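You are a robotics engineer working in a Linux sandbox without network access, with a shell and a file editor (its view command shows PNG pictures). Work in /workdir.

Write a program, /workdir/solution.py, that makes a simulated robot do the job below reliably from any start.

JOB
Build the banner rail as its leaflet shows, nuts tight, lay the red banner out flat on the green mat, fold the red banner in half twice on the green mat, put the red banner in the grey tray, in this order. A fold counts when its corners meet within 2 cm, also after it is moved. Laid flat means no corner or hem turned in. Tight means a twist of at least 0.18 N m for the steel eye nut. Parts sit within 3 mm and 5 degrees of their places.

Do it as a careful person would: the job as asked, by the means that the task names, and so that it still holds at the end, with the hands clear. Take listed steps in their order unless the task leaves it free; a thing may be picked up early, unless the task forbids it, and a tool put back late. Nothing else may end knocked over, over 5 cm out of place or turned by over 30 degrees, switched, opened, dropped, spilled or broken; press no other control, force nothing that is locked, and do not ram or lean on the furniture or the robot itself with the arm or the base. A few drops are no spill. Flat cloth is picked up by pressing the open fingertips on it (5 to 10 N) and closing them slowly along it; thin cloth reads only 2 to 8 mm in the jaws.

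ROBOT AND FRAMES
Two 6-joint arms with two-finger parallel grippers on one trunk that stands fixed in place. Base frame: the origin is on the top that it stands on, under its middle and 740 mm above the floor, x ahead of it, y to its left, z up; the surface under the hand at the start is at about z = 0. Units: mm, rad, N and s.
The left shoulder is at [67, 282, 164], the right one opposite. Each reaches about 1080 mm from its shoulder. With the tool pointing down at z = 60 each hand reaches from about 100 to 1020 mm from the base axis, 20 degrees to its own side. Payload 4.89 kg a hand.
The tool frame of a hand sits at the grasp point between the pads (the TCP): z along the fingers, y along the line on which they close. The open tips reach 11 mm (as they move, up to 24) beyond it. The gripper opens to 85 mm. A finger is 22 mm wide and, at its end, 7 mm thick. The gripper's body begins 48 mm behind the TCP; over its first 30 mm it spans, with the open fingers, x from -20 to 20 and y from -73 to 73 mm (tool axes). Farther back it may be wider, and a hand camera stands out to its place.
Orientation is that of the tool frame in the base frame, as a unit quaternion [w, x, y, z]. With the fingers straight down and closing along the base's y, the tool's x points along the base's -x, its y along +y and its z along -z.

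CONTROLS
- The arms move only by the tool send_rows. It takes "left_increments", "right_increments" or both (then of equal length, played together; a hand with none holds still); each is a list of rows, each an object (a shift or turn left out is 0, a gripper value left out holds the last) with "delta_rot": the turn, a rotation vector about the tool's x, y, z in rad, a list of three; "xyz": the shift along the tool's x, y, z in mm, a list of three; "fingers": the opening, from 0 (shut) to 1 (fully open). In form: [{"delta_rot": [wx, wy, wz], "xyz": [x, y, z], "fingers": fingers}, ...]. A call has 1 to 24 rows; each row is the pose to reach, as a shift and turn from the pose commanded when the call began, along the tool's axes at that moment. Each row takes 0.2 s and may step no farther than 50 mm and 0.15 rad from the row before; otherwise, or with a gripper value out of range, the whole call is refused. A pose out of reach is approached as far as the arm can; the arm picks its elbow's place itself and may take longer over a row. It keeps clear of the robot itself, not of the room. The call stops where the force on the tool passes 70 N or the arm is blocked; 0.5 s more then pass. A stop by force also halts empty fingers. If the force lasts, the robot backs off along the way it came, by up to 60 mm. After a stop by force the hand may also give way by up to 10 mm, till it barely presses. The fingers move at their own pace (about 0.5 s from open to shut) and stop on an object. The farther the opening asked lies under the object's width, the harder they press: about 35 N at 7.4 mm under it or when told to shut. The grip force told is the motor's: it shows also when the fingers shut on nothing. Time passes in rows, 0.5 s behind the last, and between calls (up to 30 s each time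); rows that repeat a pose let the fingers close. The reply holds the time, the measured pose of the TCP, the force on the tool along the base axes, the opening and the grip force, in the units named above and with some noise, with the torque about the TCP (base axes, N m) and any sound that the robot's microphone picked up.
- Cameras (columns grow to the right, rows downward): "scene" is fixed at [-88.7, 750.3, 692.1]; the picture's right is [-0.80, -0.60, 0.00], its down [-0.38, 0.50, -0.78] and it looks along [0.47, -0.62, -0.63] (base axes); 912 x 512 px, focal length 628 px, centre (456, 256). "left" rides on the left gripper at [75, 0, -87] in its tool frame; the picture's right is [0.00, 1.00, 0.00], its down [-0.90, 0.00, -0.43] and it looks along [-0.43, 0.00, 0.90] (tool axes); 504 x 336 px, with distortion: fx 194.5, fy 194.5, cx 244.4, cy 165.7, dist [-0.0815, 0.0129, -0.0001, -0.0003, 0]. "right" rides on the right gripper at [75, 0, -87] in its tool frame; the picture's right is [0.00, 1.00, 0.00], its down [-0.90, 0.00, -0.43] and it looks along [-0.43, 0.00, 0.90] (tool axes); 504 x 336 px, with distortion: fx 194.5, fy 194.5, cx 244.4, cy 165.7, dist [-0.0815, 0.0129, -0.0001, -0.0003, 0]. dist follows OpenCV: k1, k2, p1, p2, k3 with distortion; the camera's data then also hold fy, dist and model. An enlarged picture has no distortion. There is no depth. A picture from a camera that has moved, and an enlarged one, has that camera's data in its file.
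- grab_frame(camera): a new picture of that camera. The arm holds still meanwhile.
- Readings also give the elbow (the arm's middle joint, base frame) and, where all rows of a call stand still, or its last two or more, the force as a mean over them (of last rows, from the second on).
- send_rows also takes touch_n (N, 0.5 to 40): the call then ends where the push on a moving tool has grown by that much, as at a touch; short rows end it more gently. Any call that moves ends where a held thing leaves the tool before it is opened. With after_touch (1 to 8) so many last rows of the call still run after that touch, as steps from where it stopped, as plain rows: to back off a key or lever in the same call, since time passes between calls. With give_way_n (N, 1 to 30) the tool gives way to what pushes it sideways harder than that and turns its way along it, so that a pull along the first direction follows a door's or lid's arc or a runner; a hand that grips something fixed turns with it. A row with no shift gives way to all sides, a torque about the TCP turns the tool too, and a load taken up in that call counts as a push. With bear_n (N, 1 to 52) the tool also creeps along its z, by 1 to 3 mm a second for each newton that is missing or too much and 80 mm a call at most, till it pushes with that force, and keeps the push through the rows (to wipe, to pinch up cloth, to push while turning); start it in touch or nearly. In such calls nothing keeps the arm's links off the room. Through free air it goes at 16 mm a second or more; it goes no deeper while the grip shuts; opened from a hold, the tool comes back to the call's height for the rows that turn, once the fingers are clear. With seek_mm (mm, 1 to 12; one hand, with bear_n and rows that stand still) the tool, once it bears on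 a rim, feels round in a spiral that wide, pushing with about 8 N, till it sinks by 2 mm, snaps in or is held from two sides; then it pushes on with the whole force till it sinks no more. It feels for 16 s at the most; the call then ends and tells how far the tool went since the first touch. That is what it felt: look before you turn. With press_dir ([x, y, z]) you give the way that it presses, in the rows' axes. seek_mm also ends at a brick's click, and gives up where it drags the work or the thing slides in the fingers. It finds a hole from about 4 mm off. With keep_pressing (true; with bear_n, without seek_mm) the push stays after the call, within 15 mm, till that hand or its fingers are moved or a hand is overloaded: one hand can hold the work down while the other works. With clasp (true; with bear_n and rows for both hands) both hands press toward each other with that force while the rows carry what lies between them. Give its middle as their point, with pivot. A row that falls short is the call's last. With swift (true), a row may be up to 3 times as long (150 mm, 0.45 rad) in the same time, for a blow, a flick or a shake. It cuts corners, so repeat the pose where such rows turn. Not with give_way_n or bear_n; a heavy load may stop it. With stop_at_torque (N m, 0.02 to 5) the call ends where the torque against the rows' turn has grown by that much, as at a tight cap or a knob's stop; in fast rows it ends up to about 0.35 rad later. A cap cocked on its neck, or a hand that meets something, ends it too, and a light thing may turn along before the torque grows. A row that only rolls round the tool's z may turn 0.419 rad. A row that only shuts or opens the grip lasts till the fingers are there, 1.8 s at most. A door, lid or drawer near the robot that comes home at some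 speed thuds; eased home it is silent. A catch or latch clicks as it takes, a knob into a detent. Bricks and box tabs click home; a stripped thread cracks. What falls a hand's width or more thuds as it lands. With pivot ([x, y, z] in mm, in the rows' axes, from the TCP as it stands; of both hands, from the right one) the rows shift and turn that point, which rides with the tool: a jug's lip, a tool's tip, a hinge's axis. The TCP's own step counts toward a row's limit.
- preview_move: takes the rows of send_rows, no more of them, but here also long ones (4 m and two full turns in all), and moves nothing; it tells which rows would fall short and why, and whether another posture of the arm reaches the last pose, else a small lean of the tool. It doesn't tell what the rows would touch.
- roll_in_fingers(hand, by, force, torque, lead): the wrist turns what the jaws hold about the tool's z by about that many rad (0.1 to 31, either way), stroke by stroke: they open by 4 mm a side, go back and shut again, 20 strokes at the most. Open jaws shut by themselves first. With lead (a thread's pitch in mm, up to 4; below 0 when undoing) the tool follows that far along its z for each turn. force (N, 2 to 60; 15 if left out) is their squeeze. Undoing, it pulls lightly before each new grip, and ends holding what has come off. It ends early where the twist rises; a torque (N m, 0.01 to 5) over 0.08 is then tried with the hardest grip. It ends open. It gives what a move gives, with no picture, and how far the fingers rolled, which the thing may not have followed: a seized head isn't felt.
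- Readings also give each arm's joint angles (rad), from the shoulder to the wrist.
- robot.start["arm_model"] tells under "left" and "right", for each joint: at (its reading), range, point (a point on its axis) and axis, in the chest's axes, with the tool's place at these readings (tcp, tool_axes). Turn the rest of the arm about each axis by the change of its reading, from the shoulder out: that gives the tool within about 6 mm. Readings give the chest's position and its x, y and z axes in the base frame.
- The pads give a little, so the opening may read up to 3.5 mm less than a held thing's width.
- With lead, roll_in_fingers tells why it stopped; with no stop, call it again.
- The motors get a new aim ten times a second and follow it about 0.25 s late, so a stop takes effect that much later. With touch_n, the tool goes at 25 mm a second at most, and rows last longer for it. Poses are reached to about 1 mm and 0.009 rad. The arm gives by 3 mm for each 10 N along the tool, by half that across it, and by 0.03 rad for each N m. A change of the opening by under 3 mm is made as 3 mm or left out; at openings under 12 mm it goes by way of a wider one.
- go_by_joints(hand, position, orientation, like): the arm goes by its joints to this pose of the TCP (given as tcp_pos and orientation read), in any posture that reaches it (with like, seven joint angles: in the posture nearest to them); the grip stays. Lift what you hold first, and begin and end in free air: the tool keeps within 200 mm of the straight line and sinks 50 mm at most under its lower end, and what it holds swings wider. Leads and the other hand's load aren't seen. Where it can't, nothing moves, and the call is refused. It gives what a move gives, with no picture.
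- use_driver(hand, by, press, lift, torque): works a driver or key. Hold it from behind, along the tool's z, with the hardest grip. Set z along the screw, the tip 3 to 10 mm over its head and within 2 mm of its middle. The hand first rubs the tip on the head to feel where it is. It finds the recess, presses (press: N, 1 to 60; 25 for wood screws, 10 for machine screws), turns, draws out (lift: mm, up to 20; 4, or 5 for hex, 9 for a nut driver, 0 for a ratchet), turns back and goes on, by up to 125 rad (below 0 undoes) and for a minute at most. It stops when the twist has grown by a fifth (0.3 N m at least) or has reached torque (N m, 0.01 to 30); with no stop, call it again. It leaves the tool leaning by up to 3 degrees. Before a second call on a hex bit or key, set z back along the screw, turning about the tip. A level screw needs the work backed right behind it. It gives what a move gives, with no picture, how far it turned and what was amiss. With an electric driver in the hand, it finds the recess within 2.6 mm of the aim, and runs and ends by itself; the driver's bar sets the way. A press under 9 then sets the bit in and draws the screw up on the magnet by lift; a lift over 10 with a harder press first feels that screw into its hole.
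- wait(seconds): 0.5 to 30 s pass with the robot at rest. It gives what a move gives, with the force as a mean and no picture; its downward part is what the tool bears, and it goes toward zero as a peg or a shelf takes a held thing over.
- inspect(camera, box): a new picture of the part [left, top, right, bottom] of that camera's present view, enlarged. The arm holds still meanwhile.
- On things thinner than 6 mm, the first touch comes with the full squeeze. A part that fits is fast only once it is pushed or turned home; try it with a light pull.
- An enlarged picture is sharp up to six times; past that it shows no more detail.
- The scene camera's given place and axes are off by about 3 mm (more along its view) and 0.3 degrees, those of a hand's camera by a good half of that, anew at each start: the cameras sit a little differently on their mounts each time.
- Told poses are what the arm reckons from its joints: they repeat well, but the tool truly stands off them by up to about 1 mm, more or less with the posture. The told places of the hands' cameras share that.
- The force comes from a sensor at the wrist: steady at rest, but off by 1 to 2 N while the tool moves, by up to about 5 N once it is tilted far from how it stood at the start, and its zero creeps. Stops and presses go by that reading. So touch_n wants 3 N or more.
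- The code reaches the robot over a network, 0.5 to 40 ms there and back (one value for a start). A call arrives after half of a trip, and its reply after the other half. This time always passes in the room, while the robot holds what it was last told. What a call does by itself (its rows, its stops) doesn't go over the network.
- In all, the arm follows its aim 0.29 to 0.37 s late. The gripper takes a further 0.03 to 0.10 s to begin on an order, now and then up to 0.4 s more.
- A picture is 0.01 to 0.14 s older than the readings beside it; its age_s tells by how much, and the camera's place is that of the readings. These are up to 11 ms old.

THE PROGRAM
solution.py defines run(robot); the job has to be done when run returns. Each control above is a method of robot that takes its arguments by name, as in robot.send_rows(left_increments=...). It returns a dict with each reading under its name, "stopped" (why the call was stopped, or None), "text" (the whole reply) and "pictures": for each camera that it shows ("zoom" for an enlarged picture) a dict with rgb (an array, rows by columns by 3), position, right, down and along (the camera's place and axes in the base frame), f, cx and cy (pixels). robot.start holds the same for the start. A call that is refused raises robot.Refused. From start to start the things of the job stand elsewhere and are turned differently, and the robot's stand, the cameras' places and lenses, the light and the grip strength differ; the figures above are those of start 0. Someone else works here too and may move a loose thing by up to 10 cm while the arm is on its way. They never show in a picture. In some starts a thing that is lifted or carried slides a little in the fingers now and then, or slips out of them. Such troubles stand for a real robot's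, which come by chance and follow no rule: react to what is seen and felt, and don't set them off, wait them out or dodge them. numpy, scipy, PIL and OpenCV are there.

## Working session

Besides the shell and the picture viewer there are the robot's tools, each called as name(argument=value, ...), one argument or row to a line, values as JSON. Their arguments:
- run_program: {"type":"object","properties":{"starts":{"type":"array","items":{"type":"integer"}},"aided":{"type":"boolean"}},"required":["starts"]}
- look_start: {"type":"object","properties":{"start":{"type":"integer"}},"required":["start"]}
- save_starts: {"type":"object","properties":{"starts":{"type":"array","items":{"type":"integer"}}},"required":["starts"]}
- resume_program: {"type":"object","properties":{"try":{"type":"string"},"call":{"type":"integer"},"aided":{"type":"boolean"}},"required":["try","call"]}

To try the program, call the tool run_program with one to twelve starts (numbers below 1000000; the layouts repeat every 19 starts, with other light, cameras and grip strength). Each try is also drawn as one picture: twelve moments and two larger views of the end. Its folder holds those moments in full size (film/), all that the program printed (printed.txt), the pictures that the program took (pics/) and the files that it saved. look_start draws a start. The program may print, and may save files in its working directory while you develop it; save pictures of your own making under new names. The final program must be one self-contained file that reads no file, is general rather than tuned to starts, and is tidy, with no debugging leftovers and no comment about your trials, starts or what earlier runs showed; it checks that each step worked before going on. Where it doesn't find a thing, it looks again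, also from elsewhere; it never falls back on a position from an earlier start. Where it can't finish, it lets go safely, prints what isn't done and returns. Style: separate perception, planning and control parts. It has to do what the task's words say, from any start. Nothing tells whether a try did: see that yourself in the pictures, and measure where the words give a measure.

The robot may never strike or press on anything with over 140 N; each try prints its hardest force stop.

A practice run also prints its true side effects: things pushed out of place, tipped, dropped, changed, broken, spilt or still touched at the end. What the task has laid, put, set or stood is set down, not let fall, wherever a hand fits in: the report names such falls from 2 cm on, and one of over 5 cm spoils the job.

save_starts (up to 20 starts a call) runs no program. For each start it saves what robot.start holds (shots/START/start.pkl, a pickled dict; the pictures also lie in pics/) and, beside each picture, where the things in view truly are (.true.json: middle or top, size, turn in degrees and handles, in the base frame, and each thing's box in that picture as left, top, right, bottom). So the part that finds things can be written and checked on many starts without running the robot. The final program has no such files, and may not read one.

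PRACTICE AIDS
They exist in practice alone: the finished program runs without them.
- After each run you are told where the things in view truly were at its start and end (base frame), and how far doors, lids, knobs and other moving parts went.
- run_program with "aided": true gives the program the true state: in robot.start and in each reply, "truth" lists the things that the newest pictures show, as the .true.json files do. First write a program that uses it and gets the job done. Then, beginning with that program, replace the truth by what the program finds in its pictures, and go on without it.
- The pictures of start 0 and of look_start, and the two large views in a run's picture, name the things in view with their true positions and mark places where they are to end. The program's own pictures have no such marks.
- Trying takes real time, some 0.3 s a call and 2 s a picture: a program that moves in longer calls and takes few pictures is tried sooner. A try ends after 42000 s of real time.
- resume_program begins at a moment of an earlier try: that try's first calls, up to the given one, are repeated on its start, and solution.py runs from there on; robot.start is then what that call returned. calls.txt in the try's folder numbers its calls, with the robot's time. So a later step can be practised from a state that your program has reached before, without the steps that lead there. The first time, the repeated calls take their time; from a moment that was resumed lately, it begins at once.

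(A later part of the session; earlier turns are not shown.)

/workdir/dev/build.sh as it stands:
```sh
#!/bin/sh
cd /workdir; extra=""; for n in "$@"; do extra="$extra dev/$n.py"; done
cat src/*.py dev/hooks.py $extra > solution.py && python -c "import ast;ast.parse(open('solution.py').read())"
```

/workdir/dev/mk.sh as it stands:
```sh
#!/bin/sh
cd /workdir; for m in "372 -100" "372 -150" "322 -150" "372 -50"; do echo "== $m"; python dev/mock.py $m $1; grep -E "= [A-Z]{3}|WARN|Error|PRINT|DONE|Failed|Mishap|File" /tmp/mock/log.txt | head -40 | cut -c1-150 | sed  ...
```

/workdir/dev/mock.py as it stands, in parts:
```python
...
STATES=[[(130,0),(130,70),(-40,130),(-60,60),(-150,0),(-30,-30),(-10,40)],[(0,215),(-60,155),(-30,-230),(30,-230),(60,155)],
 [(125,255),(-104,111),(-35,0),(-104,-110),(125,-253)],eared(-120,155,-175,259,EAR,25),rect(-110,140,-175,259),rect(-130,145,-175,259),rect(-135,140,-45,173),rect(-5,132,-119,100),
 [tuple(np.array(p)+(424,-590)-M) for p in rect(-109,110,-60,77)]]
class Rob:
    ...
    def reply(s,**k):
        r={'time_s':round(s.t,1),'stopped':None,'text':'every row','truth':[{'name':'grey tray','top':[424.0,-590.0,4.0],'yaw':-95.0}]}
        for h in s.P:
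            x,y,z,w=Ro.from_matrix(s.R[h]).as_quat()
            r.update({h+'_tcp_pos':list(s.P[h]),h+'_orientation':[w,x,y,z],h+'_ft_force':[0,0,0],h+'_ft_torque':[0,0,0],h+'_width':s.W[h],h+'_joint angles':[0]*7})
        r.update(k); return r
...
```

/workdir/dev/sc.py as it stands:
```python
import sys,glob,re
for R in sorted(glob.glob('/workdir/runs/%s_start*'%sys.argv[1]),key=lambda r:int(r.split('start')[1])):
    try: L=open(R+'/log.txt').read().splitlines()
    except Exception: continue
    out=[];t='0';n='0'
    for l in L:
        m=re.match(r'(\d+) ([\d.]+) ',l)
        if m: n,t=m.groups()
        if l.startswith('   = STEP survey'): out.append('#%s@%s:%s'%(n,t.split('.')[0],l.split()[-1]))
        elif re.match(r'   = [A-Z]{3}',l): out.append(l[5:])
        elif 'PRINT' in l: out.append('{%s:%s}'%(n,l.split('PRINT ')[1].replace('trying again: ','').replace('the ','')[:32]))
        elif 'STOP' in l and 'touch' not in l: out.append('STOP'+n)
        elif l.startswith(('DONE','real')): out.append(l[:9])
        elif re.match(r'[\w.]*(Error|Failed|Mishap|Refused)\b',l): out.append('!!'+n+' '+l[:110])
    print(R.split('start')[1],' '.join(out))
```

```bash
cd /workdir && python - <<'EOF'
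s=open('dev/mock.py').read()
s=s.replace("        for h in s.P:\n            x,y,z,w=","""        if os.environ.get('TRU'):
            q=np.array(STATES[s.k][:4],float)+M
            if s.k==6: q=q[[3,2,2,3]]
            if s.k==7: q=q[[3,3,3,3]]-np.array([[0,0],[3,0],[8,0],[20,0]])
            if s.k==8: q=q[[0,0,0,0]]-np.array([[0,0],[0,3],[0,8],[0,20]])
            r['truth'].append({'name':'red banner','own_corners':np.c_[q,np.full(4,4.)].tolist(),'lies_open':0.5,'top_z':5})
        for h in s.P:
            x,y,z,w=""")
open('dev/mock.py','w').write(s)
EOF
TRU=1 python dev/mock.py 372 -100; sed -n '/= FOLD2/,$p' /tmp/mock/log.txt | grep -v "^   C" | cut -c1-170 | head -90
```

```text
   = FOLD2
   = pinch [l (375.1,52.8) in2 yaw-1.54] [r (380.8,-122.5) in-178 yaw1.60]
105 143.0 come_down<pinch  l(374.5,71.5,95.3) F(0.0,0.0,0.0) T0.00 j0.00 w76.0 r(381.4,-141.2,95.3) F(0.0,0.0,0.0) T0.00 j0.00 w76.0 
106   pic 024_expect_unmoved
107 144.1 come_down<pinch  l(375.0,58.1,29.1) F(0.0,0.0,0.0) T0.00 j0.00 w76.0 r(381.0,-127.8,29.1) F(0.0,0.0,0.0) T0.00 j0.00 w76.0 
108 147.2 press<pinch bear_n=7 l(375.0,57.5,26.5) F(0.0,0.0,0.0) T0.00 j0.00 w3.4 r(380.9,-127.3,26.5) F(0.0,0.0,0.0) T0.00 j0.00 w3.4 
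109 148.1 rise<pinch  l(375.0,57.5,51.5) F(0.0,0.0,0.0) T0.00 j0.00 w3.4 r(380.9,-127.3,51.5) F(0.0,0.0,0.0) T0.00 j0.00 w3.4 
110   pic 025__pinched
111   pic 026__pinched
112 153.0 carry<drape  l(364.7,-63.5,31.4) F(0.0,0.0,0.0) T0.00 j0.00 w3.4 r(370.3,-245.4,34.7) F(0.0,0.0,0.0) T0.00 j0.00 w3.4 
113 154.5 draw_off<drape  l(329.7,-63.5,97.4) F(0.0,0.0,0.0) T0.00 j0.00 w18.0 r(337.1,-243.9,101.3) F(0.0,0.0,0.0) T0.00 j0.00 w18.0 
114 156.6 look_over<survey  l(403.0,339.0,280.0) F(0.0,0.0,0.0) T0.00 j0.00 w44.0 r(313.0,-291.0,254.0) F(0.0,0.0,0.0) T0.00 j0.00 w44.0 
115 157.9 look_over<survey  l(403.0,339.0,280.0) F(0.0,0.0,0.0) T0.00 j0.00 w44.0 r(353.0,-101.0,370.0) F(0.0,0.0,0.0) T0.00 j0.00 w44.0 
116   pic 027_survey
   = STEP survey area 0.25/S20
   = sheet sides (217.5,135.0,217.5,135.0) gaps (1.7,1.7,1.6,1.7) dents (0.0,0.0,0.0,1.0) skew 0 (502.0,-0.5) (367.0,-0.5) (367.0,-218.0) (502.0,-218.0)
   = QUA1
   = SPR mat/S20
   rel mat Tt(-17,-0,z4) Bt(3,0,z4) Bb(0,0,z4) Tb(-5,-0,z4)
117 159.2 closeup<square  r(516.3,-194.0,174.0) F(0.0,0.0,0.0) T0.00 j0.00 w44.0 
118   pic 028_closeup
119 161.1 square<go  r(483.4,-201.0,106.2) F(0.0,0.0,0.0) T0.00 j0.00 w26.0 
120 162.0 square<go  r(483.4,-201.0,46.2) F(0.0,0.0,0.0) T0.00 j0.00 w26.0 
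121 164.1 square<go bear_n=20 r(485.6,-201.0,26.9) F(0.0,0.0,0.0) T0.00 j0.00 w26.0 
   sq lag 20 stroke 14 tilt 0.11 F20 drift 0 lever 0.0
   = SPR pressed/S20
   rel pressed Tt(-17,-0,z4) Bt(3,0,z4) Bb(0,0,z4) Tb(-5,-0,z4)
122 165.6 square<go bear_n=20 r(485.6,-201.0,26.9) F(0.0,0.0,0.0) T0.00 j0.00 w12.0 
   = SPR closed/S20
   rel closed Tt(-17,-0,z4) Bt(3,0,z4) Bb(0,0,z4) Tb(-5,-0,z4)
123 166.5 rise<square  r(485.6,-201.0,66.9) F(0.0,0.0,0.0) T0.00 j0.00 w12.0 
   = SPR sq/S20
   rel sq Tt(-17,-0,z4) Bt(3,0,z4) Bb(0,0,z4) Tb(-5,-0,z4)
124 167.4 square<go  r(484.6,-201.0,106.3) F(0.0,0.0,0.0) T0.00 j0.00 w26.0 
125 168.3 square<go  r(484.6,-201.0,46.3) F(0.0,0.0,0.0) T0.00 j0.00 w26.0 
126 170.4 square<go bear_n=10 r(485.8,-201.0,27.0) F(0.0,0.0,0.0) T0.00 j0.00 w26.0 
   sq lag 20 stroke 14 tilt 0.06 F10 drift 0 lever 0.0
   = SPR pressed/S20
   rel pressed Tt(-17,-0,z4) Bt(3,0,z4) Bb(0,0,z4) Tb(-5,-0,z4)
127 171.9 square<go bear_n=10 r(485.8,-201.0,27.0) F(0.0,0.0,0.0) T0.00 j0.00 w12.0 
   = SPR closed/S20
   rel closed Tt(-17,-0,z4) Bt(3,0,z4) Bb(0,0,z4) Tb(-5,-0,z4)
128 172.8 rise<square  r(485.8,-201.0,67.0) F(0.0,0.0,0.0) T0.00 j0.00 w12.0 
   = SPR sq/S20
   rel sq Tt(-17,-0,z4) Bt(3,0,z4) Bb(0,0,z4) Tb(-5,-0,z4)
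129 174.7 closeup<square  r(516.3,-194.0,174.0) F(0.0,0.0,0.0) T0.00 j0.00 w44.0 
130   pic 029_closeup
   = SPR end/S20
   rel end Tt(-17,-0,z4) Bt(3,0,z4) Bb(0,0,z4) Tb(-5,-0,z4)
131 176.0 look_over<survey  l(403.0,339.0,280.0) F(0.0,0.0,0.0) T0.00 j0.00 w44.0 r(353.0,-101.0,370.0) F(0.0,0.0,0.0) T0.00 j0.00 w44.0 
132   pic 030_survey
   = STEP survey area 0.25/S20
   = sheet sides (217.5,135.0,217.5,135.0) gaps (1.7,1.7,1.6,1.7) dents (0.0,0.0,0.0,1.0) skew 0 (502.0,-0.5) (367.0,-0.5) (367.0,-218.0) (502.0,-218.0)
   = STOW
133 177.9 look_over<find_tray  l(403.0,339.0,280.0) F(0.0,0.0,0.0) T0.00 j0.00 w44.0 r(462.0,-585.4,340.0) F(0.0,0.0,0.0) T0.00 j0.00 w44.0 
134   pic 031_find_tray
   = pinch [r (384.0,-109.3) in-0 yaw-1.57]
135 180.0 come_down<pinch  l(403.0,339.0,280.0) F(0.0,0.0,0.0) T0.00 j0.00 w40.0 r(384.0,-109.3,105.0) F(0.0,0.0,0.0) T0.00 j0.00 w40.0 
136   pic 032_expect_unmoved
137 181.1 come_down<pinch  r(384.0,-109.3,39.0) F(0.0,0.0,0.0) T0.00 j0.00 w40.0 
138 184.0 press<pinch bear_n=7 r(404.0,-109.3,27.0) F(0.0,0.0,0.0) T0.00 j0.00 w3.4 
139 184.9 rise<pinch  r(404.0,-109.3,52.0) F(0.0,0.0,0.0) T0.00 j0.00 w3.4 
140   pic 033__pinched
141   pic 034__pinched
142 188.2 carry<stow  r(440.1,-424.4,86.0) F(0.0,0.0,0.0) T0.00 j0.00 w3.4 
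143   pic 035_stow
144 191.1 carry<stow  r(418.6,-631.7,40.0) F(0.0,0.0,0.0) T0.00 j0.00 w3.4 
   = SPR laid/S20
   rel laid Tt(-17,-0,z4) Bt(3,0,z4) Bb(0,0,z4) Tb(-5,-0,z4)
145 192.6 draw_off<stow  r(416.5,-651.6,108.0) F(0.0,0.0,0.0) T0.00 j0.00 w18.0 
146 193.9 look_over<survey  l(403.0,339.0,280.0) F(0.0,0.0,0.0) T0.00 j0.00 w44.0 r(473.3,-587.0,300.0) F(0.0,0.0,0.0) T0.00 j0.00 w44.0 
147   pic 036_survey
   = END/S20
   = sheet sides (214.5,133.6,214.5,134.3) gaps (2.4,1.8,2.3,1.6) dents (1.3,0.0,1.5,0.0) skew 0 (531.5,-648.6) (531.5,-515.0) (317.0,-514.6) (317.0,-649.0)
   = QUA1
   = SPR tray/S20
   rel tray Tt(-17,-0,z4) Bt(3,0,z4) Bb(0,0,z4) Tb(-5,-0,z4)
148 195.0 closeup<square  r(544.0,-535.7,174.0) F(0.0,0.0,0.0) T0.00 j0.00 w44.0 
149   pic 037_closeup
150 195.9 square<go  r(516.0,-532.4,107.3) F(0.0,0.0,0.0) T0.00 j0.00 w26.0 
151 196.8 square<go  r(516.0,-532.4,47.3) F(0.0,0.0,0.0) T0.00 j0.00 w26.0 
152 198.9 square<go bear_n=20 r(516.0,-531.1,27.0) F(0.0,0.0,0.0) T0.00 j0.00 w26.0 
   sq lag 20 stroke 14 tilt 0.06 F20 drift -1 lever 0.0
   = SPR pressed/S20
   rel pressed Tt(-17,-0,z4) Bt(3,0,z4) Bb(0,0,z4) Tb(-5,-0,z4)
153 200.4 square<go bear_n=20 r(516.0,-524.1,27.0) F(0.0,0.0,0.0) T0.00 j0.00 w12.0 
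   = SPR closed/S20
   rel closed Tt(-17,-0,z4) Bt(3,0,z4) Bb(0,0,z4) Tb(-5,-0,z4)
154 201.3 rise<square  r(516.0,-524.1,67.0) F(0.0,0.0,0.0) T0.00 j0.00 w12.0 
   = SPR sq/S20
```

run_program(
  starts=[31,50,69,88,32,51,70,89,36,55,74,93],
  aided=true,
)

```text
start 31: the program ran to its end; ended at 199 s after 130 calls; force stops 0; side effects: none; picture: runs/030_start31/film.png
truly, at the start (base frame, mm): black clamp strip middle [364.0, 271.0, 5.0], turned -1.0 degrees; white nylon spacer middle [446.0, 372.0, 5.0], turned 63.0 degrees; white nylon spacer middle [176.0, 391.0, 5.0], turned -85.0 degrees; steel eye nut middle [37.0, 172.0, 8.0], turned -7.0 degrees; steel eye nut middle [375.0, 348.0, 8.0], turned 125.0 degrees; red banner middle [367.0, -94.0, 25.0], its own corners [[288.0, -198.0, 4.0], [391.0, -157.0, 4.0], [525.0, -120.0, 6.0], [369.0, -22.0, 29.0]], 23% lying open; green mat top [372.0, -150.0, 3.0], turned -90.0 degrees; grey tray top [401.0, -581.0, 4.0], turned -84.0 degrees; banner rail leaflet middle [644.0, 150.0, 133.0], turned -90.0 degrees; banner rail middle [372.0, 185.0, 29.0], turned 0.0 degrees
truly, at the end (base frame, mm): black clamp strip middle [364.0, 271.0, 5.0], turned -1.0 degrees; white nylon spacer middle [446.0, 372.0, 5.0], turned 63.0 degrees; white nylon spacer middle [176.0, 391.0, 5.0], turned -85.0 degrees; steel eye nut middle [37.0, 172.0, 8.0], turned -7.0 degrees; steel eye nut middle [375.0, 348.0, 8.0], turned 125.0 degrees; red banner middle [399.0, -557.0, 10.0], its own corners [[484.0, -468.0, 8.0], [501.0, -482.0, 7.0], [501.0, -483.0, 5.0], [479.0, -488.0, 13.0]], 26% lying open; green mat top [372.0, -150.0, 3.0], turned -90.0 degrees; grey tray top [401.0, -581.0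, 4.0], turned -84.0 degrees; banner rail middle [372.0, 185.0, 29.0], turned 0.0 degrees; grey tray middle [401.0, -581.0, 18.0], turned -84.0 degrees; banner rail leaflet middle [644.0, 150.0, 133.0], turned -90.0 degrees

start 50: the program ran to its end; ended at 187 s after 124 calls; force stops 0; side effects: none; picture: runs/030_start50/film.png
truly, at the start (base frame, mm): black clamp strip middle [364.0, 271.0, 5.0], turned -1.0 degrees; white nylon spacer middle [446.0, 372.0, 5.0], turned 63.0 degrees; white nylon spacer middle [176.0, 391.0, 5.0], turned -85.0 degrees; steel eye nut middle [37.0, 172.0, 8.0], turned -7.0 degrees; steel eye nut middle [375.0, 348.0, 8.0], turned 125.0 degrees; red banner middle [367.0, -94.0, 25.0], its own corners [[288.0, -198.0, 4.0], [391.0, -157.0, 4.0], [525.0, -120.0, 6.0], [369.0, -22.0, 29.0]], 23% lying open; green mat top [372.0, -150.0, 3.0], turned -90.0 degrees; grey tray top [401.0, -581.0, 4.0], turned -84.0 degrees; banner rail leaflet middle [644.0, 150.0, 133.0], turned -90.0 degrees; banner rail middle [372.0, 185.0, 29.0], turned 0.0 degrees
truly, at the end (base frame, mm): black clamp strip middle [364.0, 271.0, 5.0], turned -1.0 degrees; white nylon spacer middle [446.0, 372.0, 5.0], turned 63.0 degrees; white nylon spacer middle [176.0, 391.0, 5.0], turned -85.0 degrees; steel eye nut middle [37.0, 172.0, 8.0], turned -7.0 degrees; steel eye nut middle [375.0, 348.0, 8.0], turned 125.0 degrees; red banner middle [371.0, -582.0, 16.0], its own corners [[402.0, -487.0, 13.0], [392.0, -477.0, 27.0], [479.0, -539.0, 5.0], [483.0, -563.0, 17.0]], 27% lying open; green mat top [372.0, -150.0, 3.0], turned -90.0 degrees; grey tray top [401.0, -581.0, 4.0], turned -84.0 degrees; banner rail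 middle [372.0, 185.0, 29.0], turned 0.0 degrees; grey tray middle [401.0, -581.0, 18.0], turned -84.0 degrees; banner rail leaflet middle [644.0, 150.0, 133.0], turned -90.0 degrees

start 69: the program ran to its end; ended at 171 s after 113 calls; force stops 0; side effects: none; picture: runs/030_start69/film.png
truly, at the start (base frame, mm): black clamp strip middle [364.0, 271.0, 5.0], turned -1.0 degrees; white nylon spacer middle [446.0, 372.0, 5.0], turned 63.0 degrees; steel eye nut middle [37.0, 172.0, 8.0], turned -7.0 degrees; steel eye nut middle [375.0, 348.0, 8.0], turned 125.0 degrees; red banner middle [367.0, -94.0, 25.0], its own corners [[288.0, -198.0, 4.0], [391.0, -157.0, 4.0], [525.0, -120.0, 6.0], [369.0, -22.0, 29.0]], 23% lying open; green mat top [372.0, -150.0, 3.0], turned -90.0 degrees; grey tray top [401.0, -581.0, 4.0], turned -84.0 degrees; banner rail leaflet middle [644.0, 150.0, 133.0], turned -90.0 degrees; banner rail middle [372.0, 185.0, 29.0], turned 0.0 degrees
truly, at the end (base frame, mm): black clamp strip middle [364.0, 271.0, 5.0], turned -1.0 degrees; white nylon spacer middle [446.0, 372.0, 5.0], turned 63.0 degrees; white nylon spacer middle [176.0, 391.0, 5.0], turned -85.0 degrees; steel eye nut middle [37.0, 172.0, 8.0], turned -7.0 degrees; steel eye nut middle [375.0, 348.0, 8.0], turned 125.0 degrees; red banner middle [373.0, -542.0, 20.0], its own corners [[300.0, -380.0, 5.0], [426.0, -466.0, 1.0], [479.0, -523.0, 5.0], [474.0, -540.0, 8.0]], 33% lying open; green mat top [372.0, -150.0, 3.0], turned -90.0 degrees; grey tray top [401.0, -581.0, 4.0], turned -84.0 degrees; banner rail middle [372.0, 185.0, 29.0], turned 0.0 degrees; grey tray middle [401.0, -581.0, 18.0], turned -84.0 degrees;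 banner rail leaflet middle [644.0, 150.0, 133.0], turned -90.0 degrees

start 88: the program ran to its end; ended at 153 s after 103 calls; force stops 0; side effects: none; picture: runs/030_start88/film.png
truly, at the start (base frame, mm): black clamp strip middle [364.0, 271.0, 5.0], turned -1.0 degrees; white nylon spacer middle [446.0, 372.0, 5.0], turned 63.0 degrees; white nylon spacer middle [176.0, 391.0, 5.0], turned -85.0 degrees; steel eye nut middle [37.0, 172.0, 8.0], turned -7.0 degrees; steel eye nut middle [375.0, 348.0, 8.0], turned 125.0 degrees; red banner middle [367.0, -94.0, 25.0], its own corners [[288.0, -198.0, 4.0], [391.0, -157.0, 4.0], [525.0, -120.0, 6.0], [369.0, -22.0, 29.0]], 23% lying open; green mat top [372.0, -150.0, 3.0], turned -90.0 degrees; grey tray top [401.0, -581.0, 4.0], turned -84.0 degrees; banner rail leaflet middle [644.0, 150.0, 133.0], turned -90.0 degrees; banner rail middle [372.0, 185.0, 29.0], turned 0.0 degrees
truly, at the end (base frame, mm): black clamp strip middle [364.0, 271.0, 5.0], turned -1.0 degrees; white nylon spacer middle [446.0, 372.0, 5.0], turned 63.0 degrees; white nylon spacer middle [176.0, 391.0, 5.0], turned -85.0 degrees; steel eye nut middle [37.0, 172.0, 8.0], turned -7.0 degrees; steel eye nut middle [375.0, 348.0, 8.0], turned 125.0 degrees; red banner middle [399.0, -545.0, 15.0], its own corners [[461.0, -429.0, 35.0], [454.0, -434.0, 17.0], [528.0, -546.0, 5.0], [517.0, -544.0, 8.0]], 31% lying open; green mat top [372.0, -150.0, 3.0], turned -90.0 degrees; grey tray top [401.0, -581.0, 4.0], turned -84.0 degrees; banner rail middle [372.0, 185.0, 29.0], turned 0.0 degrees; grey tray middle [401.0, -581.0, 18.0], turned -84.0 degrees; banner rail leaflet middle [645.0, 151.0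, 133.0], turned -90.0 degrees

start 32: the program ran to its end; ended at 237 s after 143 calls; force stops 0; side effects: banner is still touched; picture: runs/030_start32/film.png
truly, at the start (base frame, mm): black clamp strip middle [297.0, 254.0, 5.0], turned 179.0 degrees; white nylon spacer middle [365.0, 319.0, 5.0], turned 155.0 degrees; white nylon spacer middle [40.0, 226.0, 5.0], turned -77.0 degrees; steel eye nut middle [259.0, 411.0, 8.0], turned 128.0 degrees; red banner middle [314.0, -169.0, 24.0], its own corners [[216.0, -249.0, 4.0], [309.0, -219.0, 4.0], [466.0, -239.0, 4.0], [333.0, -106.0, 39.0]], 24% lying open; green mat top [322.0, -150.0, 3.0], turned -90.0 degrees; banner rail leaflet middle [594.0, 150.0, 133.0], turned -90.0 degrees
truly, at the end (base frame, mm): black clamp strip middle [297.0, 254.0, 5.0], turned 179.0 degrees; white nylon spacer middle [365.0, 319.0, 5.0], turned 155.0 degrees; white nylon spacer middle [40.0, 226.0, 5.0], turned -77.0 degrees; steel eye nut middle [259.0, 411.0, 8.0], turned 128.0 degrees; steel eye nut middle [90.0, 282.0, 8.0], turned 79.0 degrees; red banner middle [406.0, -138.0, 9.0], its own corners [[459.0, 95.0, 7.0], [293.0, -38.0, 4.0], [446.0, -370.0, 8.0], [262.0, -219.0, 4.0]], 51% lying open; green mat top [322.0, -150.0, 3.0], turned -90.0 degrees; grey tray middle [319.0, -582.0, 18.0], turned -82.0 degrees; banner rail middle [322.0, 185.0, 29.0], turned 0.0 degrees; banner rail leaflet middle [594.0, 150.0, 133.0], turned -90.0 degrees

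start 51: the program ran to its end; ended at 223 s after 150 calls; force stops 0; side effects: none; picture: runs/030_start51/film.png
truly, at the start (base frame, mm): black clamp strip middle [297.0, 254.0, 5.0], turned 179.0 degrees; white nylon spacer middle [365.0, 319.0, 5.0], turned 155.0 degrees; white nylon spacer middle [40.0, 226.0, 5.0], turned -77.0 degrees; steel eye nut middle [259.0, 411.0, 8.0], turned 128.0 degrees; red banner middle [314.0, -169.0, 24.0], its own corners [[216.0, -249.0, 4.0], [309.0, -219.0, 4.0], [466.0, -239.0, 4.0], [333.0, -106.0, 39.0]], 24% lying open; green mat top [322.0, -150.0, 3.0], turned -90.0 degrees; banner rail leaflet middle [594.0, 150.0, 133.0], turned -90.0 degrees; banner rail middle [322.0, 185.0, 29.0], turned 0.0 degrees
truly, at the end (base frame, mm): black clamp strip middle [297.0, 254.0, 5.0], turned 179.0 degrees; white nylon spacer middle [365.0, 319.0, 5.0], turned 155.0 degrees; white nylon spacer middle [40.0, 226.0, 5.0], turned -77.0 degrees; steel eye nut middle [259.0, 411.0, 8.0], turned 128.0 degrees; red banner middle [325.0, -642.0, 22.0], its own corners [[400.0, -560.0, 7.0], [414.0, -572.0, 6.0], [415.0, -584.0, 5.0], [398.0, -586.0, 22.0]], 21% lying open; green mat top [322.0, -150.0, 3.0], turned -90.0 degrees; grey tray top [319.0, -582.0, 4.0], turned -82.0 degrees; banner rail middle [322.0, 185.0, 29.0], turned 0.0 degrees; grey tray middle [319.0, -582.0, 18.0], turned -82.0 degrees; banner rail leaflet middle [594.0, 150.0, 133.0], turned -90.0 degrees

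start 70: the program ran to its end; ended at 172 s after 115 calls; force stops 0; side effects: none; picture: runs/030_start70/film.png
truly, at the start (base frame, mm): black clamp strip middle [297.0, 254.0, 5.0], turned 179.0 degrees; white nylon spacer middle [365.0, 319.0, 5.0], turned 155.0 degrees; white nylon spacer middle [40.0, 226.0, 5.0], turned -77.0 degrees; steel eye nut middle [259.0, 411.0, 8.0], turned 128.0 degrees; steel eye nut middle [90.0, 282.0, 8.0], turned 79.0 degrees; red banner middle [314.0, -169.0, 24.0], its own corners [[216.0, -249.0, 4.0], [309.0, -219.0, 4.0], [466.0, -239.0, 4.0], [333.0, -106.0, 39.0]], 24% lying open; green mat top [322.0, -150.0, 3.0], turned -90.0 degrees; grey tray top [319.0, -582.0, 4.0], turned -82.0 degrees; banner rail leaflet middle [594.0, 150.0, 133.0], turned -90.0 degrees; banner rail middle [322.0, 185.0, 29.0], turned 0.0 degrees
truly, at the end (base frame, mm): black clamp strip middle [297.0, 254.0, 5.0], turned 179.0 degrees; white nylon spacer middle [365.0, 319.0, 5.0], turned 155.0 degrees; white nylon spacer middle [40.0, 226.0, 5.0], turned -77.0 degrees; steel eye nut middle [259.0, 411.0, 8.0], turned 128.0 degrees; steel eye nut middle [90.0, 282.0, 8.0], turned 79.0 degrees; red banner middle [327.0, -576.0, 9.0], its own corners [[421.0, -495.0, 8.0], [419.0, -495.0, 6.0], [424.0, -496.0, 5.0], [420.0, -529.0, 11.0]], 26% lying open; green mat top [322.0, -150.0, 3.0], turned -90.0 degrees; grey tray top [319.0, -582.0, 4.0], turned -82.0 degrees; banner rail middle [322.0, 185.0, 29.0], turned 0.0 degrees; grey tray middle [319.0, -582.0, 18.0], turned -82.0 degrees; banner rail leaflet middle [594.0, 150.0, 133.0], turned -90.0 degrees

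start 89: the program ran to its end; ended at 180 s after 122 calls; force stops 0; side effects: none; picture: runs/030_start89/film.png
truly, at the start (base frame, mm): black clamp strip middle [297.0, 254.0, 5.0], turned 179.0 degrees; white nylon spacer middle [365.0, 319.0, 5.0], turned 155.0 degrees; white nylon spacer middle [40.0, 226.0, 5.0], turned -77.0 degrees; steel eye nut middle [259.0, 411.0, 8.0], turned 128.0 degrees; steel eye nut middle [90.0, 282.0, 8.0], turned 79.0 degrees; red banner middle [314.0, -169.0, 24.0], its own corners [[216.0, -249.0, 4.0], [309.0, -219.0, 4.0], [466.0, -239.0, 4.0], [333.0, -106.0, 39.0]], 24% lying open; green mat top [322.0, -150.0, 3.0], turned -90.0 degrees; grey tray top [319.0, -582.0, 4.0], turned -82.0 degrees; banner rail leaflet middle [594.0, 150.0, 133.0], turned -90.0 degrees; banner rail middle [322.0, 185.0, 29.0], turned 0.0 degrees
truly, at the end (base frame, mm): black clamp strip middle [297.0, 254.0, 5.0], turned 179.0 degrees; white nylon spacer middle [365.0, 319.0, 5.0], turned 155.0 degrees; white nylon spacer middle [40.0, 226.0, 5.0], turned -77.0 degrees; steel eye nut middle [259.0, 411.0, 8.0], turned 128.0 degrees; steel eye nut middle [90.0, 282.0, 8.0], turned 79.0 degrees; red banner middle [324.0, -588.0, 9.0], its own corners [[403.0, -497.0, 8.0], [415.0, -503.0, 7.0], [415.0, -497.0, 5.0], [409.0, -512.0, 10.0]], 26% lying open; green mat top [322.0, -150.0, 3.0], turned -90.0 degrees; grey tray top [319.0, -582.0, 4.0], turned -82.0 degrees; banner rail middle [322.0, 185.0, 29.0], turned 0.0 degrees; grey tray middle [319.0, -582.0, 18.0], turned -82.0 degrees; banner rail leaflet middle [595.0, 150.0, 133.0], turned -90.0 degrees

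start 36: the program ran to its end; ended at 184 s after 127 calls; force stops 0; side effects: none; picture: runs/030_start36/film.png
truly, at the start (base frame, mm): black clamp strip middle [303.0, 340.0, 5.0], turned 4.0 degrees; white nylon spacer middle [214.0, 421.0, 5.0], turned 60.0 degrees; white nylon spacer middle [422.0, 392.0, 5.0], turned 169.0 degrees; steel eye nut middle [490.0, 322.0, 8.0], turned 15.0 degrees; steel eye nut middle [407.0, 451.0, 8.0], turned 106.0 degrees; red banner middle [354.0, -109.0, 25.0], its own corners [[235.0, -165.0, 4.0], [343.0, -169.0, 5.0], [484.0, -204.0, 4.0], [401.0, -43.0, 16.0]], 25% lying open; green mat top [372.0, -100.0, 3.0], turned -90.0 degrees; grey tray top [475.0, -522.0, 4.0], turned -70.0 degrees; banner rail leaflet middle [644.0, 200.0, 133.0], turned -90.0 degrees; banner rail middle [372.0, 235.0, 29.0], turned 0.0 degrees
truly, at the end (base frame, mm): black clamp strip middle [303.0, 340.0, 5.0], turned 4.0 degrees; white nylon spacer middle [214.0, 421.0, 5.0], turned 60.0 degrees; white nylon spacer middle [422.0, 392.0, 5.0], turned 169.0 degrees; steel eye nut middle [490.0, 322.0, 8.0], turned 15.0 degrees; steel eye nut middle [407.0, 451.0, 8.0], turned 106.0 degrees; red banner middle [485.0, -534.0, 9.0], its own corners [[533.0, -416.0, 7.0], [530.0, -419.0, 5.0], [573.0, -453.0, 5.0], [572.0, -465.0, 20.0]], 30% lying open; green mat top [372.0, -100.0, 3.0], turned -90.0 degrees; grey tray top [475.0, -522.0, 4.0], turned -70.0 degrees; banner rail middle [372.0, 235.0, 29.0], turned 0.0 degrees; grey tray middle [475.0, -522.0, 18.0], turned -70.0 degrees; banner rail leaflet middle [644.0, 200.0, 133.0], turned -90.0 degrees

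start 55: the program ran to its end; ended at 178 s after 121 calls; force stops 0; side effects: none; picture: runs/030_start55/film.png
truly, at the start (base frame, mm): black clamp strip middle [303.0, 340.0, 5.0], turned 4.0 degrees; white nylon spacer middle [422.0, 392.0, 5.0], turned 169.0 degrees; steel eye nut middle [490.0, 322.0, 8.0], turned 15.0 degrees; steel eye nut middle [407.0, 451.0, 8.0], turned 106.0 degrees; red banner middle [354.0, -109.0, 25.0], its own corners [[235.0, -165.0, 4.0], [343.0, -169.0, 5.0], [484.0, -204.0, 4.0], [401.0, -43.0, 16.0]], 25% lying open; green mat top [372.0, -100.0, 3.0], turned -90.0 degrees; grey tray top [475.0, -522.0, 4.0], turned -70.0 degrees; banner rail leaflet middle [644.0, 200.0, 133.0], turned -90.0 degrees; banner rail middle [372.0, 235.0, 29.0], turned 0.0 degrees
truly, at the end (base frame, mm): black clamp strip middle [303.0, 340.0, 5.0], turned 4.0 degrees; white nylon spacer middle [214.0, 421.0, 5.0], turned 60.0 degrees; white nylon spacer middle [422.0, 392.0, 5.0], turned 169.0 degrees; steel eye nut middle [490.0, 322.0, 8.0], turned 15.0 degrees; steel eye nut middle [407.0, 451.0, 8.0], turned 106.0 degrees; red banner middle [464.0, -514.0, 10.0], its own corners [[506.0, -401.0, 8.0], [507.0, -400.0, 6.0], [519.0, -402.0, 5.0], [509.0, -416.0, 14.0]], 25% lying open; green mat top [372.0, -100.0, 3.0], turned -90.0 degrees; grey tray top [475.0, -522.0, 4.0], turned -70.0 degrees; banner rail middle [372.0, 235.0, 29.0], turned 0.0 degrees; grey tray middle [475.0, -522.0, 18.0], turned -70.0 degrees; banner rail leaflet middle [644.0, 200.0, 133.0], turned -90.0 degrees

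start 74: the program ran to its end; ended at 140 s after 95 calls; force stops 0; side effects: none; picture: runs/030_start74/film.png
truly, at the start (base frame, mm): black clamp strip middle [303.0, 340.0, 5.0], turned 4.0 degrees; white nylon spacer middle [214.0, 421.0, 5.0], turned 60.0 degrees; white nylon spacer middle [422.0, 392.0, 5.0], turned 169.0 degrees; steel eye nut middle [490.0, 322.0, 8.0], turned 15.0 degrees; steel eye nut middle [407.0, 451.0, 8.0], turned 106.0 degrees; red banner middle [354.0, -109.0, 25.0], its own corners [[235.0, -165.0, 4.0], [343.0, -169.0, 5.0], [484.0, -204.0, 4.0], [401.0, -43.0, 16.0]], 25% lying open; green mat top [372.0, -100.0, 3.0], turned -90.0 degrees; grey tray top [475.0, -522.0, 4.0], turned -70.0 degrees; banner rail leaflet middle [644.0, 200.0, 133.0], turned -90.0 degrees; banner rail middle [372.0, 235.0, 29.0], turned 0.0 degrees
truly, at the end (base frame, mm): black clamp strip middle [303.0, 340.0, 5.0], turned 4.0 degrees; white nylon spacer middle [214.0, 421.0, 5.0], turned 60.0 degrees; white nylon spacer middle [422.0, 392.0, 5.0], turned 169.0 degrees; steel eye nut middle [490.0, 322.0, 8.0], turned 15.0 degrees; steel eye nut middle [407.0, 451.0, 8.0], turned 106.0 degrees; red banner middle [460.0, -523.0, 13.0], its own corners [[452.0, -404.0, 49.0], [484.0, -406.0, 21.0], [570.0, -458.0, 5.0], [564.0, -458.0, 7.0]], 31% lying open; green mat top [372.0, -100.0, 3.0], turned -90.0 degrees; grey tray top [475.0, -522.0, 4.0], turned -70.0 degrees; banner rail middle [372.0, 235.0, 29.0], turned 0.0 degrees; grey tray middle [475.0, -522.0, 18.0], turned -70.0 degrees; banner rail leaflet middle [644.0, 200.0, 133.0], turned -90.0 degrees

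start 93: the program ran to its end; ended at 238 s after 167 calls; force stops 0; side effects: banner is still touched; picture: runs/030_start93/film.png
truly, at the start (base frame, mm): black clamp strip middle [303.0, 340.0, 5.0], turned 4.0 degrees; white nylon spacer middle [422.0, 392.0, 5.0], turned 169.0 degrees; steel eye nut middle [490.0, 322.0, 8.0], turned 15.0 degrees; steel eye nut middle [407.0, 451.0, 8.0], turned 106.0 degrees; red banner middle [354.0, -109.0, 25.0], its own corners [[235.0, -165.0, 4.0], [343.0, -169.0, 5.0], [484.0, -204.0, 4.0], [401.0, -43.0, 16.0]], 25% lying open; grey tray top [475.0, -522.0, 4.0], turned -70.0 degrees; banner rail leaflet middle [644.0, 200.0, 133.0], turned -90.0 degrees; banner rail middle [372.0, 235.0, 29.0], turned 0.0 degrees
truly, at the end (base frame, mm): black clamp strip middle [303.0, 340.0, 5.0], turned 4.0 degrees; white nylon spacer middle [214.0, 421.0, 5.0], turned 60.0 degrees; white nylon spacer middle [422.0, 392.0, 5.0], turned 169.0 degrees; steel eye nut middle [490.0, 322.0, 8.0], turned 15.0 degrees; steel eye nut middle [407.0, 451.0, 8.0], turned 106.0 degrees; red banner middle [452.0, -488.0, 26.0], its own corners [[379.0, -363.0, 4.0], [468.0, -407.0, 1.0], [571.0, -467.0, 5.0], [566.0, -480.0, 20.0]], 26% lying open; green mat top [372.0, -100.0, 3.0], turned -90.0 degrees; grey tray top [475.0, -522.0, 4.0], turned -70.0 degrees; grey tray middle [475.0, -522.0, 18.0], turned -70.0 degrees; banner rail middle [372.0, 235.0, 29.0], turned 0.0 degrees; banner rail leaflet middle [644.0, 200.0, 133.0], turned -90.0 degrees
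```

```bash
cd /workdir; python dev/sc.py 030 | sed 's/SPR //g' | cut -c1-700
```

```text
31 VAR0:sk0/o3/w76/56,10 #5@5:0.22/o0.23 COR OPP NXT0 #41@66:0.99/o0.98 STR #48@75:1.01/o0.99 STR #55@83:1.01/o1.00 FLAT #66@104:0.51/P6 HAL0 FOLD2 #82@132:0.27/S32 QUA0 mat/S32 pressed/S32 closed/S32 sq/S32 pressed/S33 closed/S32 sq/S32 end/S32 #98@152:0.27/S32 STOW laid/S24 END/S26 QUA0 tray/S26 pressed/S25 closed/S27 STOP121 sq/S24 pressed/S23 closed/S24 sq/S24 end/S24 END/S24 DONE real 2545
32 VAR4:sk0/o7/w76/56,0 #5@4:0.23/o0.24 COR OPP NXT0 #39@65:0.98/o0.97 SCR #50@83:0.93/o0.94 COR OPP NXT0 #85@143:0.95/o0.96 HEM+1 #98@165:0.98/o0.95 SCR #109@183:0.96/o0.96 STR #119@194:0.95/o0.94 COR OPP !!143 SystemError: dev time limit real 3723
36 VAR8:sk0/o3/w66/80,14 #5@3:0.25/o0.25 COR OPP NXT0 #41@63:1.00/o1.00 SCR #52@77:1.00/o0.97 SCR #63@92:1.00/o0.99 FLAT #73@112:0.52/P24 HAL1 FOLD2 #89@137:0.30/S74 QUA0 mat/S74 end/S74 #95@141:0.30/S74 STOW laid/S59 END/S59 QUA0 tray/S59 pressed/S59 closed/S61 STOP118 sq/S58 pressed/S56 closed/S61 STOP123 sq/S64 end/S64 END/S64 DONE real 2738
50 VAR1:sk20/o7/w76/56,0 #5@4:0.23/o0.23 COR OPP NXT0 #40@63:0.96/o0.95 HEM+1 #53@85:0.99/o0.97 STR #60@95:1.02/o1.00 FLAT #70@115:0.52/P15 HAL1 FOLD2 #86@139:0.30/o0.30 QUA0 mat/S105 pressed/S105 closed/S105 sq/S105 pressed/S105 closed/S105 sq/S105 end/S105 #102@161:0.30/o0.30 STOW laid/S104 END/S126 QUA0 tray/S126 end/S126 END/S126 DONE real 2737
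51 VAR5:sk20/o3/w66/80,14 #5@4:0.24/o0.24 COR OPP NXT0 #40@65:1.01/o1.00 SCR #51@80:1.01/o1.00 STR #58@87:1.01/o0.98 STR #65@96:1.02/o1.00 SCR #76@110:1.00/o1.00 FLAT #86@130:0.52/P20 HAL1 FOLD2 #102@160:0.27/S47 QUA0 mat/S47 pressed/S47 closed/S45 sq/S46 pressed/S46 closed/S47 sq/S45 end/S45 #118@183:0.26/S45 STOW laid/S31 END/S30 QUA0 tray/S30 pressed/S30 closed/S30 sq/S30 pressed/S28 closed/S27 STOP146 sq/S30 end/S30 END/S30 DONE real 2684
55 VAR9:sk20/o7/w76/40,0 #5@4:0.24/o0.25 COR OPP STOP33 NXT0 #49@76:0.99/o0.98 STR #56@85:1.01/o0.98 FLAT #67@105:0.49/P5 HAL0 FOLD2 #83@134:0.25/S16 QUA1 mat/S16 end/S16 #89@138:0.25/S16 STOW laid/S19 END/S18 QUA0 tray/S18 pressed/S19 closed/S22 STOP112 sq/S19 pressed/S19 closed/S18 sq/S19 end/S19 END/S19 DONE real 2385
69 VAR2:sk35/o3/w66/80,14 #5@4:0.22/o0.23 COR OPP NXT0 #40@64:0.92/o0.93 HEM-1 #54@88:0.96/o0.96 SCR #65@102:0.98/o0.98 FLAT #75@122:0.50/P4 HAL1 FOLD2 #91@146:0.31/o0.32 QUA0 mat/S202 end/S202 #97@150:0.31/o0.32 STOW laid/S232 END/S236 !!112 AttributeError: 'NoneType' object has no attribute 'plan' real 2582
70 VAR6:sk35/o7/w76/40,0 #5@3:0.24/o0.24 COR OPP NXT0 #40@65:1.00/o0.98 FLAT #51@86:0.52/P8 HAL1 FOLD2 #67@110:0.27/S39 QUA0 mat/S39 pressed/S39 closed/S40 sq/S40 pressed/S39 closed/S38 sq/S39 end/S39 #83@132:0.28/S39 STOW laid/S45 END/S42 QUA0 tray/S42 pressed/S38 closed/S33 STOP106 sq/S34 pressed/S33 closed/S34 sq/S34 end/S34 END/S34 DONE real 2668
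74 VAR10:sk35/o3/w76/56,10 #5@3:0.24/o0.25 COR OPP NXT0 #40@62:1.00/o0.98 FLAT #51@83:0.51/P5 HAL0 FOLD2 #67@108:0.29/P22 QUA0 mat/S95 end/S95 #73@113:0.29/P22 STOW laid/S139 END/S137 QUA0 tray/S137 end/S137 END/S137 DONE real 1762
88 VAR3:sk50/o7/w76/40,0 #5@3:0.23/o0.23 COR OPP NXT0 #41@64:1.01/o0.97 STR #48@72:1.02/o0.98 FLAT #59@92:0.52/P4 HAL1 FOLD2 #75@123:0.32/o0.31 QUA0 mat/S134 end/S134 #81@127:0.32/o0.31 STOW laid/S140 END/S138 QUA0 tray/S138 end/S138 END/S138 DONE real 2228
89 VAR7:sk50/o3/w76/56,10 #5@3:0.23/o0.24 COR OPP NXT0 #40@63:0.99/o0.98 STR #47@71:1.01/o1.00 FLAT #58@92:0.51/P4 HAL1 FOLD2 #74@120:0.28/S29 QUA0 mat/S29 pressed/S29 closed/S28 sq/S27 pressed/S27 closed/S28 sq/S27 end/S27 #90@141:0.28/S27 STOW laid/S17 END/S18 QUA0 tray/S18 pressed/S17 closed/S17 sq/S17 pressed/S14 STOP117 closed/S14 sq/S17 end/S17 END/S17 DONE real 2656
93 VAR11:sk50/o7/w66/56,0 #5@4:0.24/o0.25 COR OPP NXT0 #40@62:1.00/o0.98 SCR #51@76:1.01/o0.98 SCR #62@90:1.01/o1.00 STR #69@98:1.03/o1.00 SCR #80@112:1.01/o0.97 SCR #91@127:1.01/o0.99 STR #98@135:1.02/o1.00 HEM+1 #111@156:1.01/o0.97 FLAT #122@178:0.52/P16 HAL1 FOLD2 #138@200:0.29/o0.28 QUA0 mat/S119 pressed/S119 closed/S119 sq/S119 pressed/S119 closed/S119 sq/S119 end/S119 #154@221:0.29/o0.28 STOW laid/S221 !!167 SystemError: dev time limit real 2649
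```

```bash
cd /workdir && for s in 31 50 69 88 51 70 89 36 55 74 93; do echo "== $s $(grep -o 'VAR.*' runs/030_start$s/log.txt)"; grep -E "^   (e far|rel|sq )" runs/030_start$s/log.txt | grep -v "rel end\|rel pressed" | sed 's/   rel //; s/,z[0-9]*//g; s/Bb(0,0) //; s/Bmid.*//' ; done
```

```text
== 31 VAR0:sk0/o3/w76/56,10
   e far (-4.0,-4.0,2.0) near (-4.0,0.0,2.0) 
mat Tt(9,4) Bt(23,10) Tb(-6,-3)
   sq lag 15 stroke 9 tilt 0.06 F20 drift -1 lever -4.5
closed Tt(10,5) Bt(22,12) Tb(-6,-3)
sq Tt(11,5) Bt(23,12) Tb(-5,-3)
   sq lag 12 stroke 6 tilt 0.11 F10 drift -1 lever -30.9
closed Tt(11,6) Bt(23,12) Tb(-5,-3)
sq Tt(10,6) Bt(22,13) Tb(-6,-3)
laid Tt(-20,-7) Bt(-17,13) Tb(1,-2)
tray Tt(-6,24) Bt(16,13) Tb(-2,-1)
   sq lag 22 stroke 14 tilt 0.11 F20 drift 0 lever 0.3
closed Tt(-5,24) Bt(15,14) Tb(-1,-1)
sq Tt(-2,22) Bt(16,14) Tb(-1,0)
   sq lag 18 stroke 12 tilt 0.06 F10 drift 0 lever -23.8
closed Tt(-2,22) Bt(16,14) Tb(-1,-1)
sq Tt(-3,23) Bt(16,15) Tb(-1,0)
== 50 VAR1:sk20/o7/w76/56,0
   e far (-8.0,3.0,12.0) near (-3.0,-4.0,2.0) 
mat Tt(-16,83) Bt(-84,3) Tb(-39,74)
   sq lag 16 stroke 10 tilt 0.11 F10 drift -1 lever -17.3
closed Tt(-16,83) Bt(-84,3) Tb(-39,74)
sq Tt(-16,83) Bt(-84,3) Tb(-39,74)
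   sq lag 16 stroke 10 tilt 0.11 F20 drift 0 lever -27.7
closed Tt(-16,83) Bt(-84,3) Tb(-39,74)
sq Tt(-16,83) Bt(-84,3) Tb(-39,74)
laid Tt(-75,62) Bt(-8,0) Tb(-83,59)
tray Tt(26,-122) Bt(3,-14) Tb(36,-100)
== 69 VAR2:sk35/o3/w66/80,14
   e far (-3.0,-1.0,1.0) near (-3.0,0.0,2.0) 
mat Tt(1,60) Bt(-81,-124) Tb(-9,52)
laid Tt(-55,66) Bt(140,-60) Tb(-56,48)
== 88 VAR3:sk50/o7/w76/40,0
   e far (-3.0,1.0,2.0) near (0.0,-1.0,2.0) 
mat Tt(88,-30) Bt(56,100) Tb(92,-14)
laid Tt(126,-15) Bt(0,9) Tb(136,-7)
tray Tt(35,-122) Bt(8,3) Tb(45,-126)
== 51 VAR5:sk20/o3/w66/80,14
   e far (-14.0,10.0,11.0) near (-3.0,-2.0,2.0) 
mat Tt(-13,13) Bt(10,8) Tb(-32,-12)
   sq lag 23 stroke 14 tilt 0.06 F10 drift 0 lever -46.3
closed Tt(-20,19) Bt(9,9) Tb(-30,-13)
sq Tt(-15,15) Bt(9,9) Tb(-31,-13)
   sq lag 24 stroke 14 tilt 0.06 F20 drift -1 lever -23.5
closed Tt(-16,11) Bt(9,10) Tb(-30,-16)
sq Tt(-16,12) Bt(8,9) Tb(-30,-16)
laid Tt(-19,-10) Bt(-11,16) Tb(-1,-12)
tray Tt(-9,19) Bt(17,12) Tb(-11,2)
   sq lag 26 stroke 14 tilt 0.11 F10 drift -1 lever -34.2
closed Tt(-8,19) Bt(17,12) Tb(-11,2)
sq Tt(-10,18) Bt(16,12) Tb(-12,1)
   sq lag 26 stroke 14 tilt 0.11 F20 drift 0 lever 1.4
closed Tt(-10,17) Bt(13,12) Tb(-10,1)
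sq Tt(-13,17) Bt(13,13) Tb(-12,-0)
== 70 VAR6:sk35/o7/w76/40,0
   e far (-8.0,-2.0,1.0) near (-8.0,1.0,1.0) 
mat Tt(-36,-13) Bt(2,-4) Tb(-18,-5)
   sq lag 38 stroke 14 tilt 0.06 F20 drift -1 lever -3.7
closed Tt(-36,-16) Bt(3,-4) Tb(-17,-6)
sq Tt(-35,-16) Bt(3,-4) Tb(-18,-7)
   sq lag 38 stroke 14 tilt 0.11 F10 drift -1 lever -44.9
closed Tt(-33,-18) Bt(3,-4) Tb(-17,-7)
sq Tt(-33,-18) Bt(4,-4) Tb(-17,-8)
laid Tt(1,-44) Bt(2,1) Tb(6,-1)
tray Tt(-41,5) Bt(1,-2) Tb(-2,-6)
   sq lag 42 stroke 14 tilt 0.11 F20 drift 0 lever 13.7
closed Tt(-32,6) Bt(-0,-2) Tb(-1,-5)
sq Tt(-33,5) Bt(1,-1) Tb(-1,-5)
   sq lag 34 stroke 14 tilt 0.06 F10 drift 0 lever -31.8
closed Tt(-33,3) Bt(1,-2) Tb(-0,-5)
sq Tt(-34,2) Bt(-0,-2) Tb(-1,-5)
== 89 VAR7:sk50/o3/w76/56,10
   e far (-3.0,1.0,2.0) near (1.0,-3.0,1.0) 
mat Tt(-13,1) Bt(15,8) Tb(-7,-2)
   sq lag 28 stroke 14 tilt 0.11 F10 drift -1 lever -52.3
closed Tt(-12,-0) Bt(15,9) Tb(-7,-3)
sq Tt(-12,-0) Bt(14,9) Tb(-7,-4)
   sq lag 26 stroke 14 tilt 0.11 F20 drift 0 lever -40.2
closed Tt(-13,-0) Bt(14,9) Tb(-7,-3)
sq Tt(-12,-0) Bt(14,9) Tb(-7,-4)
laid Tt(-7,-7) Bt(-11,9) Tb(1,7)
tray Tt(-7,8) Bt(11,9) Tb(6,-1)
   sq lag 17 stroke 11 tilt 0.06 F10 drift 0 lever -29.4
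closed Tt(-7,7) Bt(10,9) Tb(6,-2)
sq Tt(-7,7) Bt(10,9) Tb(6,-1)
   sq lag 17 stroke 11 tilt 0.06 F20 drift -1 lever -3.0
closed Tt(-5,6) Bt(8,9) Tb(6,-2)
sq Tt(-8,7) Bt(8,11) Tb(6,-1)
== 36 VAR8:sk0/o3/w66/80,14
   e far (-17.0,10.0,14.0) near (-6.0,-4.0,2.0) 
mat Tt(22,-61) Bt(6,4) Tb(35,-64)
laid Tt(48,30) Bt(-2,2) Tb(37,45)
tray Tt(-56,-2) Bt(1,-2) Tb(-55,-21)
   sq lag 57 stroke 14 tilt 0.06 F10 drift 0 lever -26.6
closed Tt(-59,1) Bt(1,-2) Tb(-45,-21)
sq Tt(-55,-6) Bt(1,-2) Tb(-48,-21)
   sq lag 56 stroke 14 tilt 0.06 F20 drift -1 lever -17.4
closed Tt(-58,-11) Bt(1,-4) Tb(-48,-22)
sq Tt(-59,-19) Bt(1,-4) Tb(-49,-25)
== 55 VAR9:sk20/o7/w76/40,0
   e far (0.0,-3.0,4.0) near (-3.0,-2.0,2.0) 
mat Tt(-8,-7) Bt(-2,-1) Tb(-14,-7)
laid Tt(0,-17) Bt(-3,-4) Tb(11,-4)
tray Tt(-14,7) Bt(-2,5) Tb(-8,-8)
   sq lag 14 stroke 8 tilt 0.06 F20 drift -1 lever -5.4
closed Tt(-17,9) Bt(-2,2) Tb(-9,-9)
sq Tt(-14,7) Bt(-1,3) Tb(-9,-9)
   sq lag 14 stroke 8 tilt 0.11 F10 drift -1 lever -17.3
closed Tt(-15,7) Bt(-1,3) Tb(-9,-9)
sq Tt(-15,7) Bt(-0,1) Tb(-8,-9)
== 74 VAR10:sk35/o3/w76/56,10
   e far (-5.0,0.0,2.0) near (-4.0,-2.0,2.0) 
mat Tt(37,-63) Bt(-17,13) Tb(42,-62)
laid Tt(74,61) Bt(-12,-31) Tb(75,68)
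tray Tt(31,-90) Bt(-24,21) Tb(35,-94)
== 93 VAR11:sk50/o7/w66/56,0
   e far (-10.0,5.0,12.0) near (-3.0,-3.0,2.0) 
mat Tt(-38,67) Bt(-96,-36) Tb(-42,67)
   sq lag 38 stroke 14 tilt 0.06 F20 drift -1 lever -32.2
closed Tt(-38,67) Bt(-96,-36) Tb(-42,67)
sq Tt(-38,67) Bt(-96,-36) Tb(-42,67)
   sq lag 38 stroke 14 tilt 0.11 F10 drift -1 lever -54.2
closed Tt(-38,67) Bt(-96,-36) Tb(-42,67)
sq Tt(-38,67) Bt(-96,-36) Tb(-42,67)
laid Tt(-93,79) Bt(86,-49) Tb(-99,66)
```

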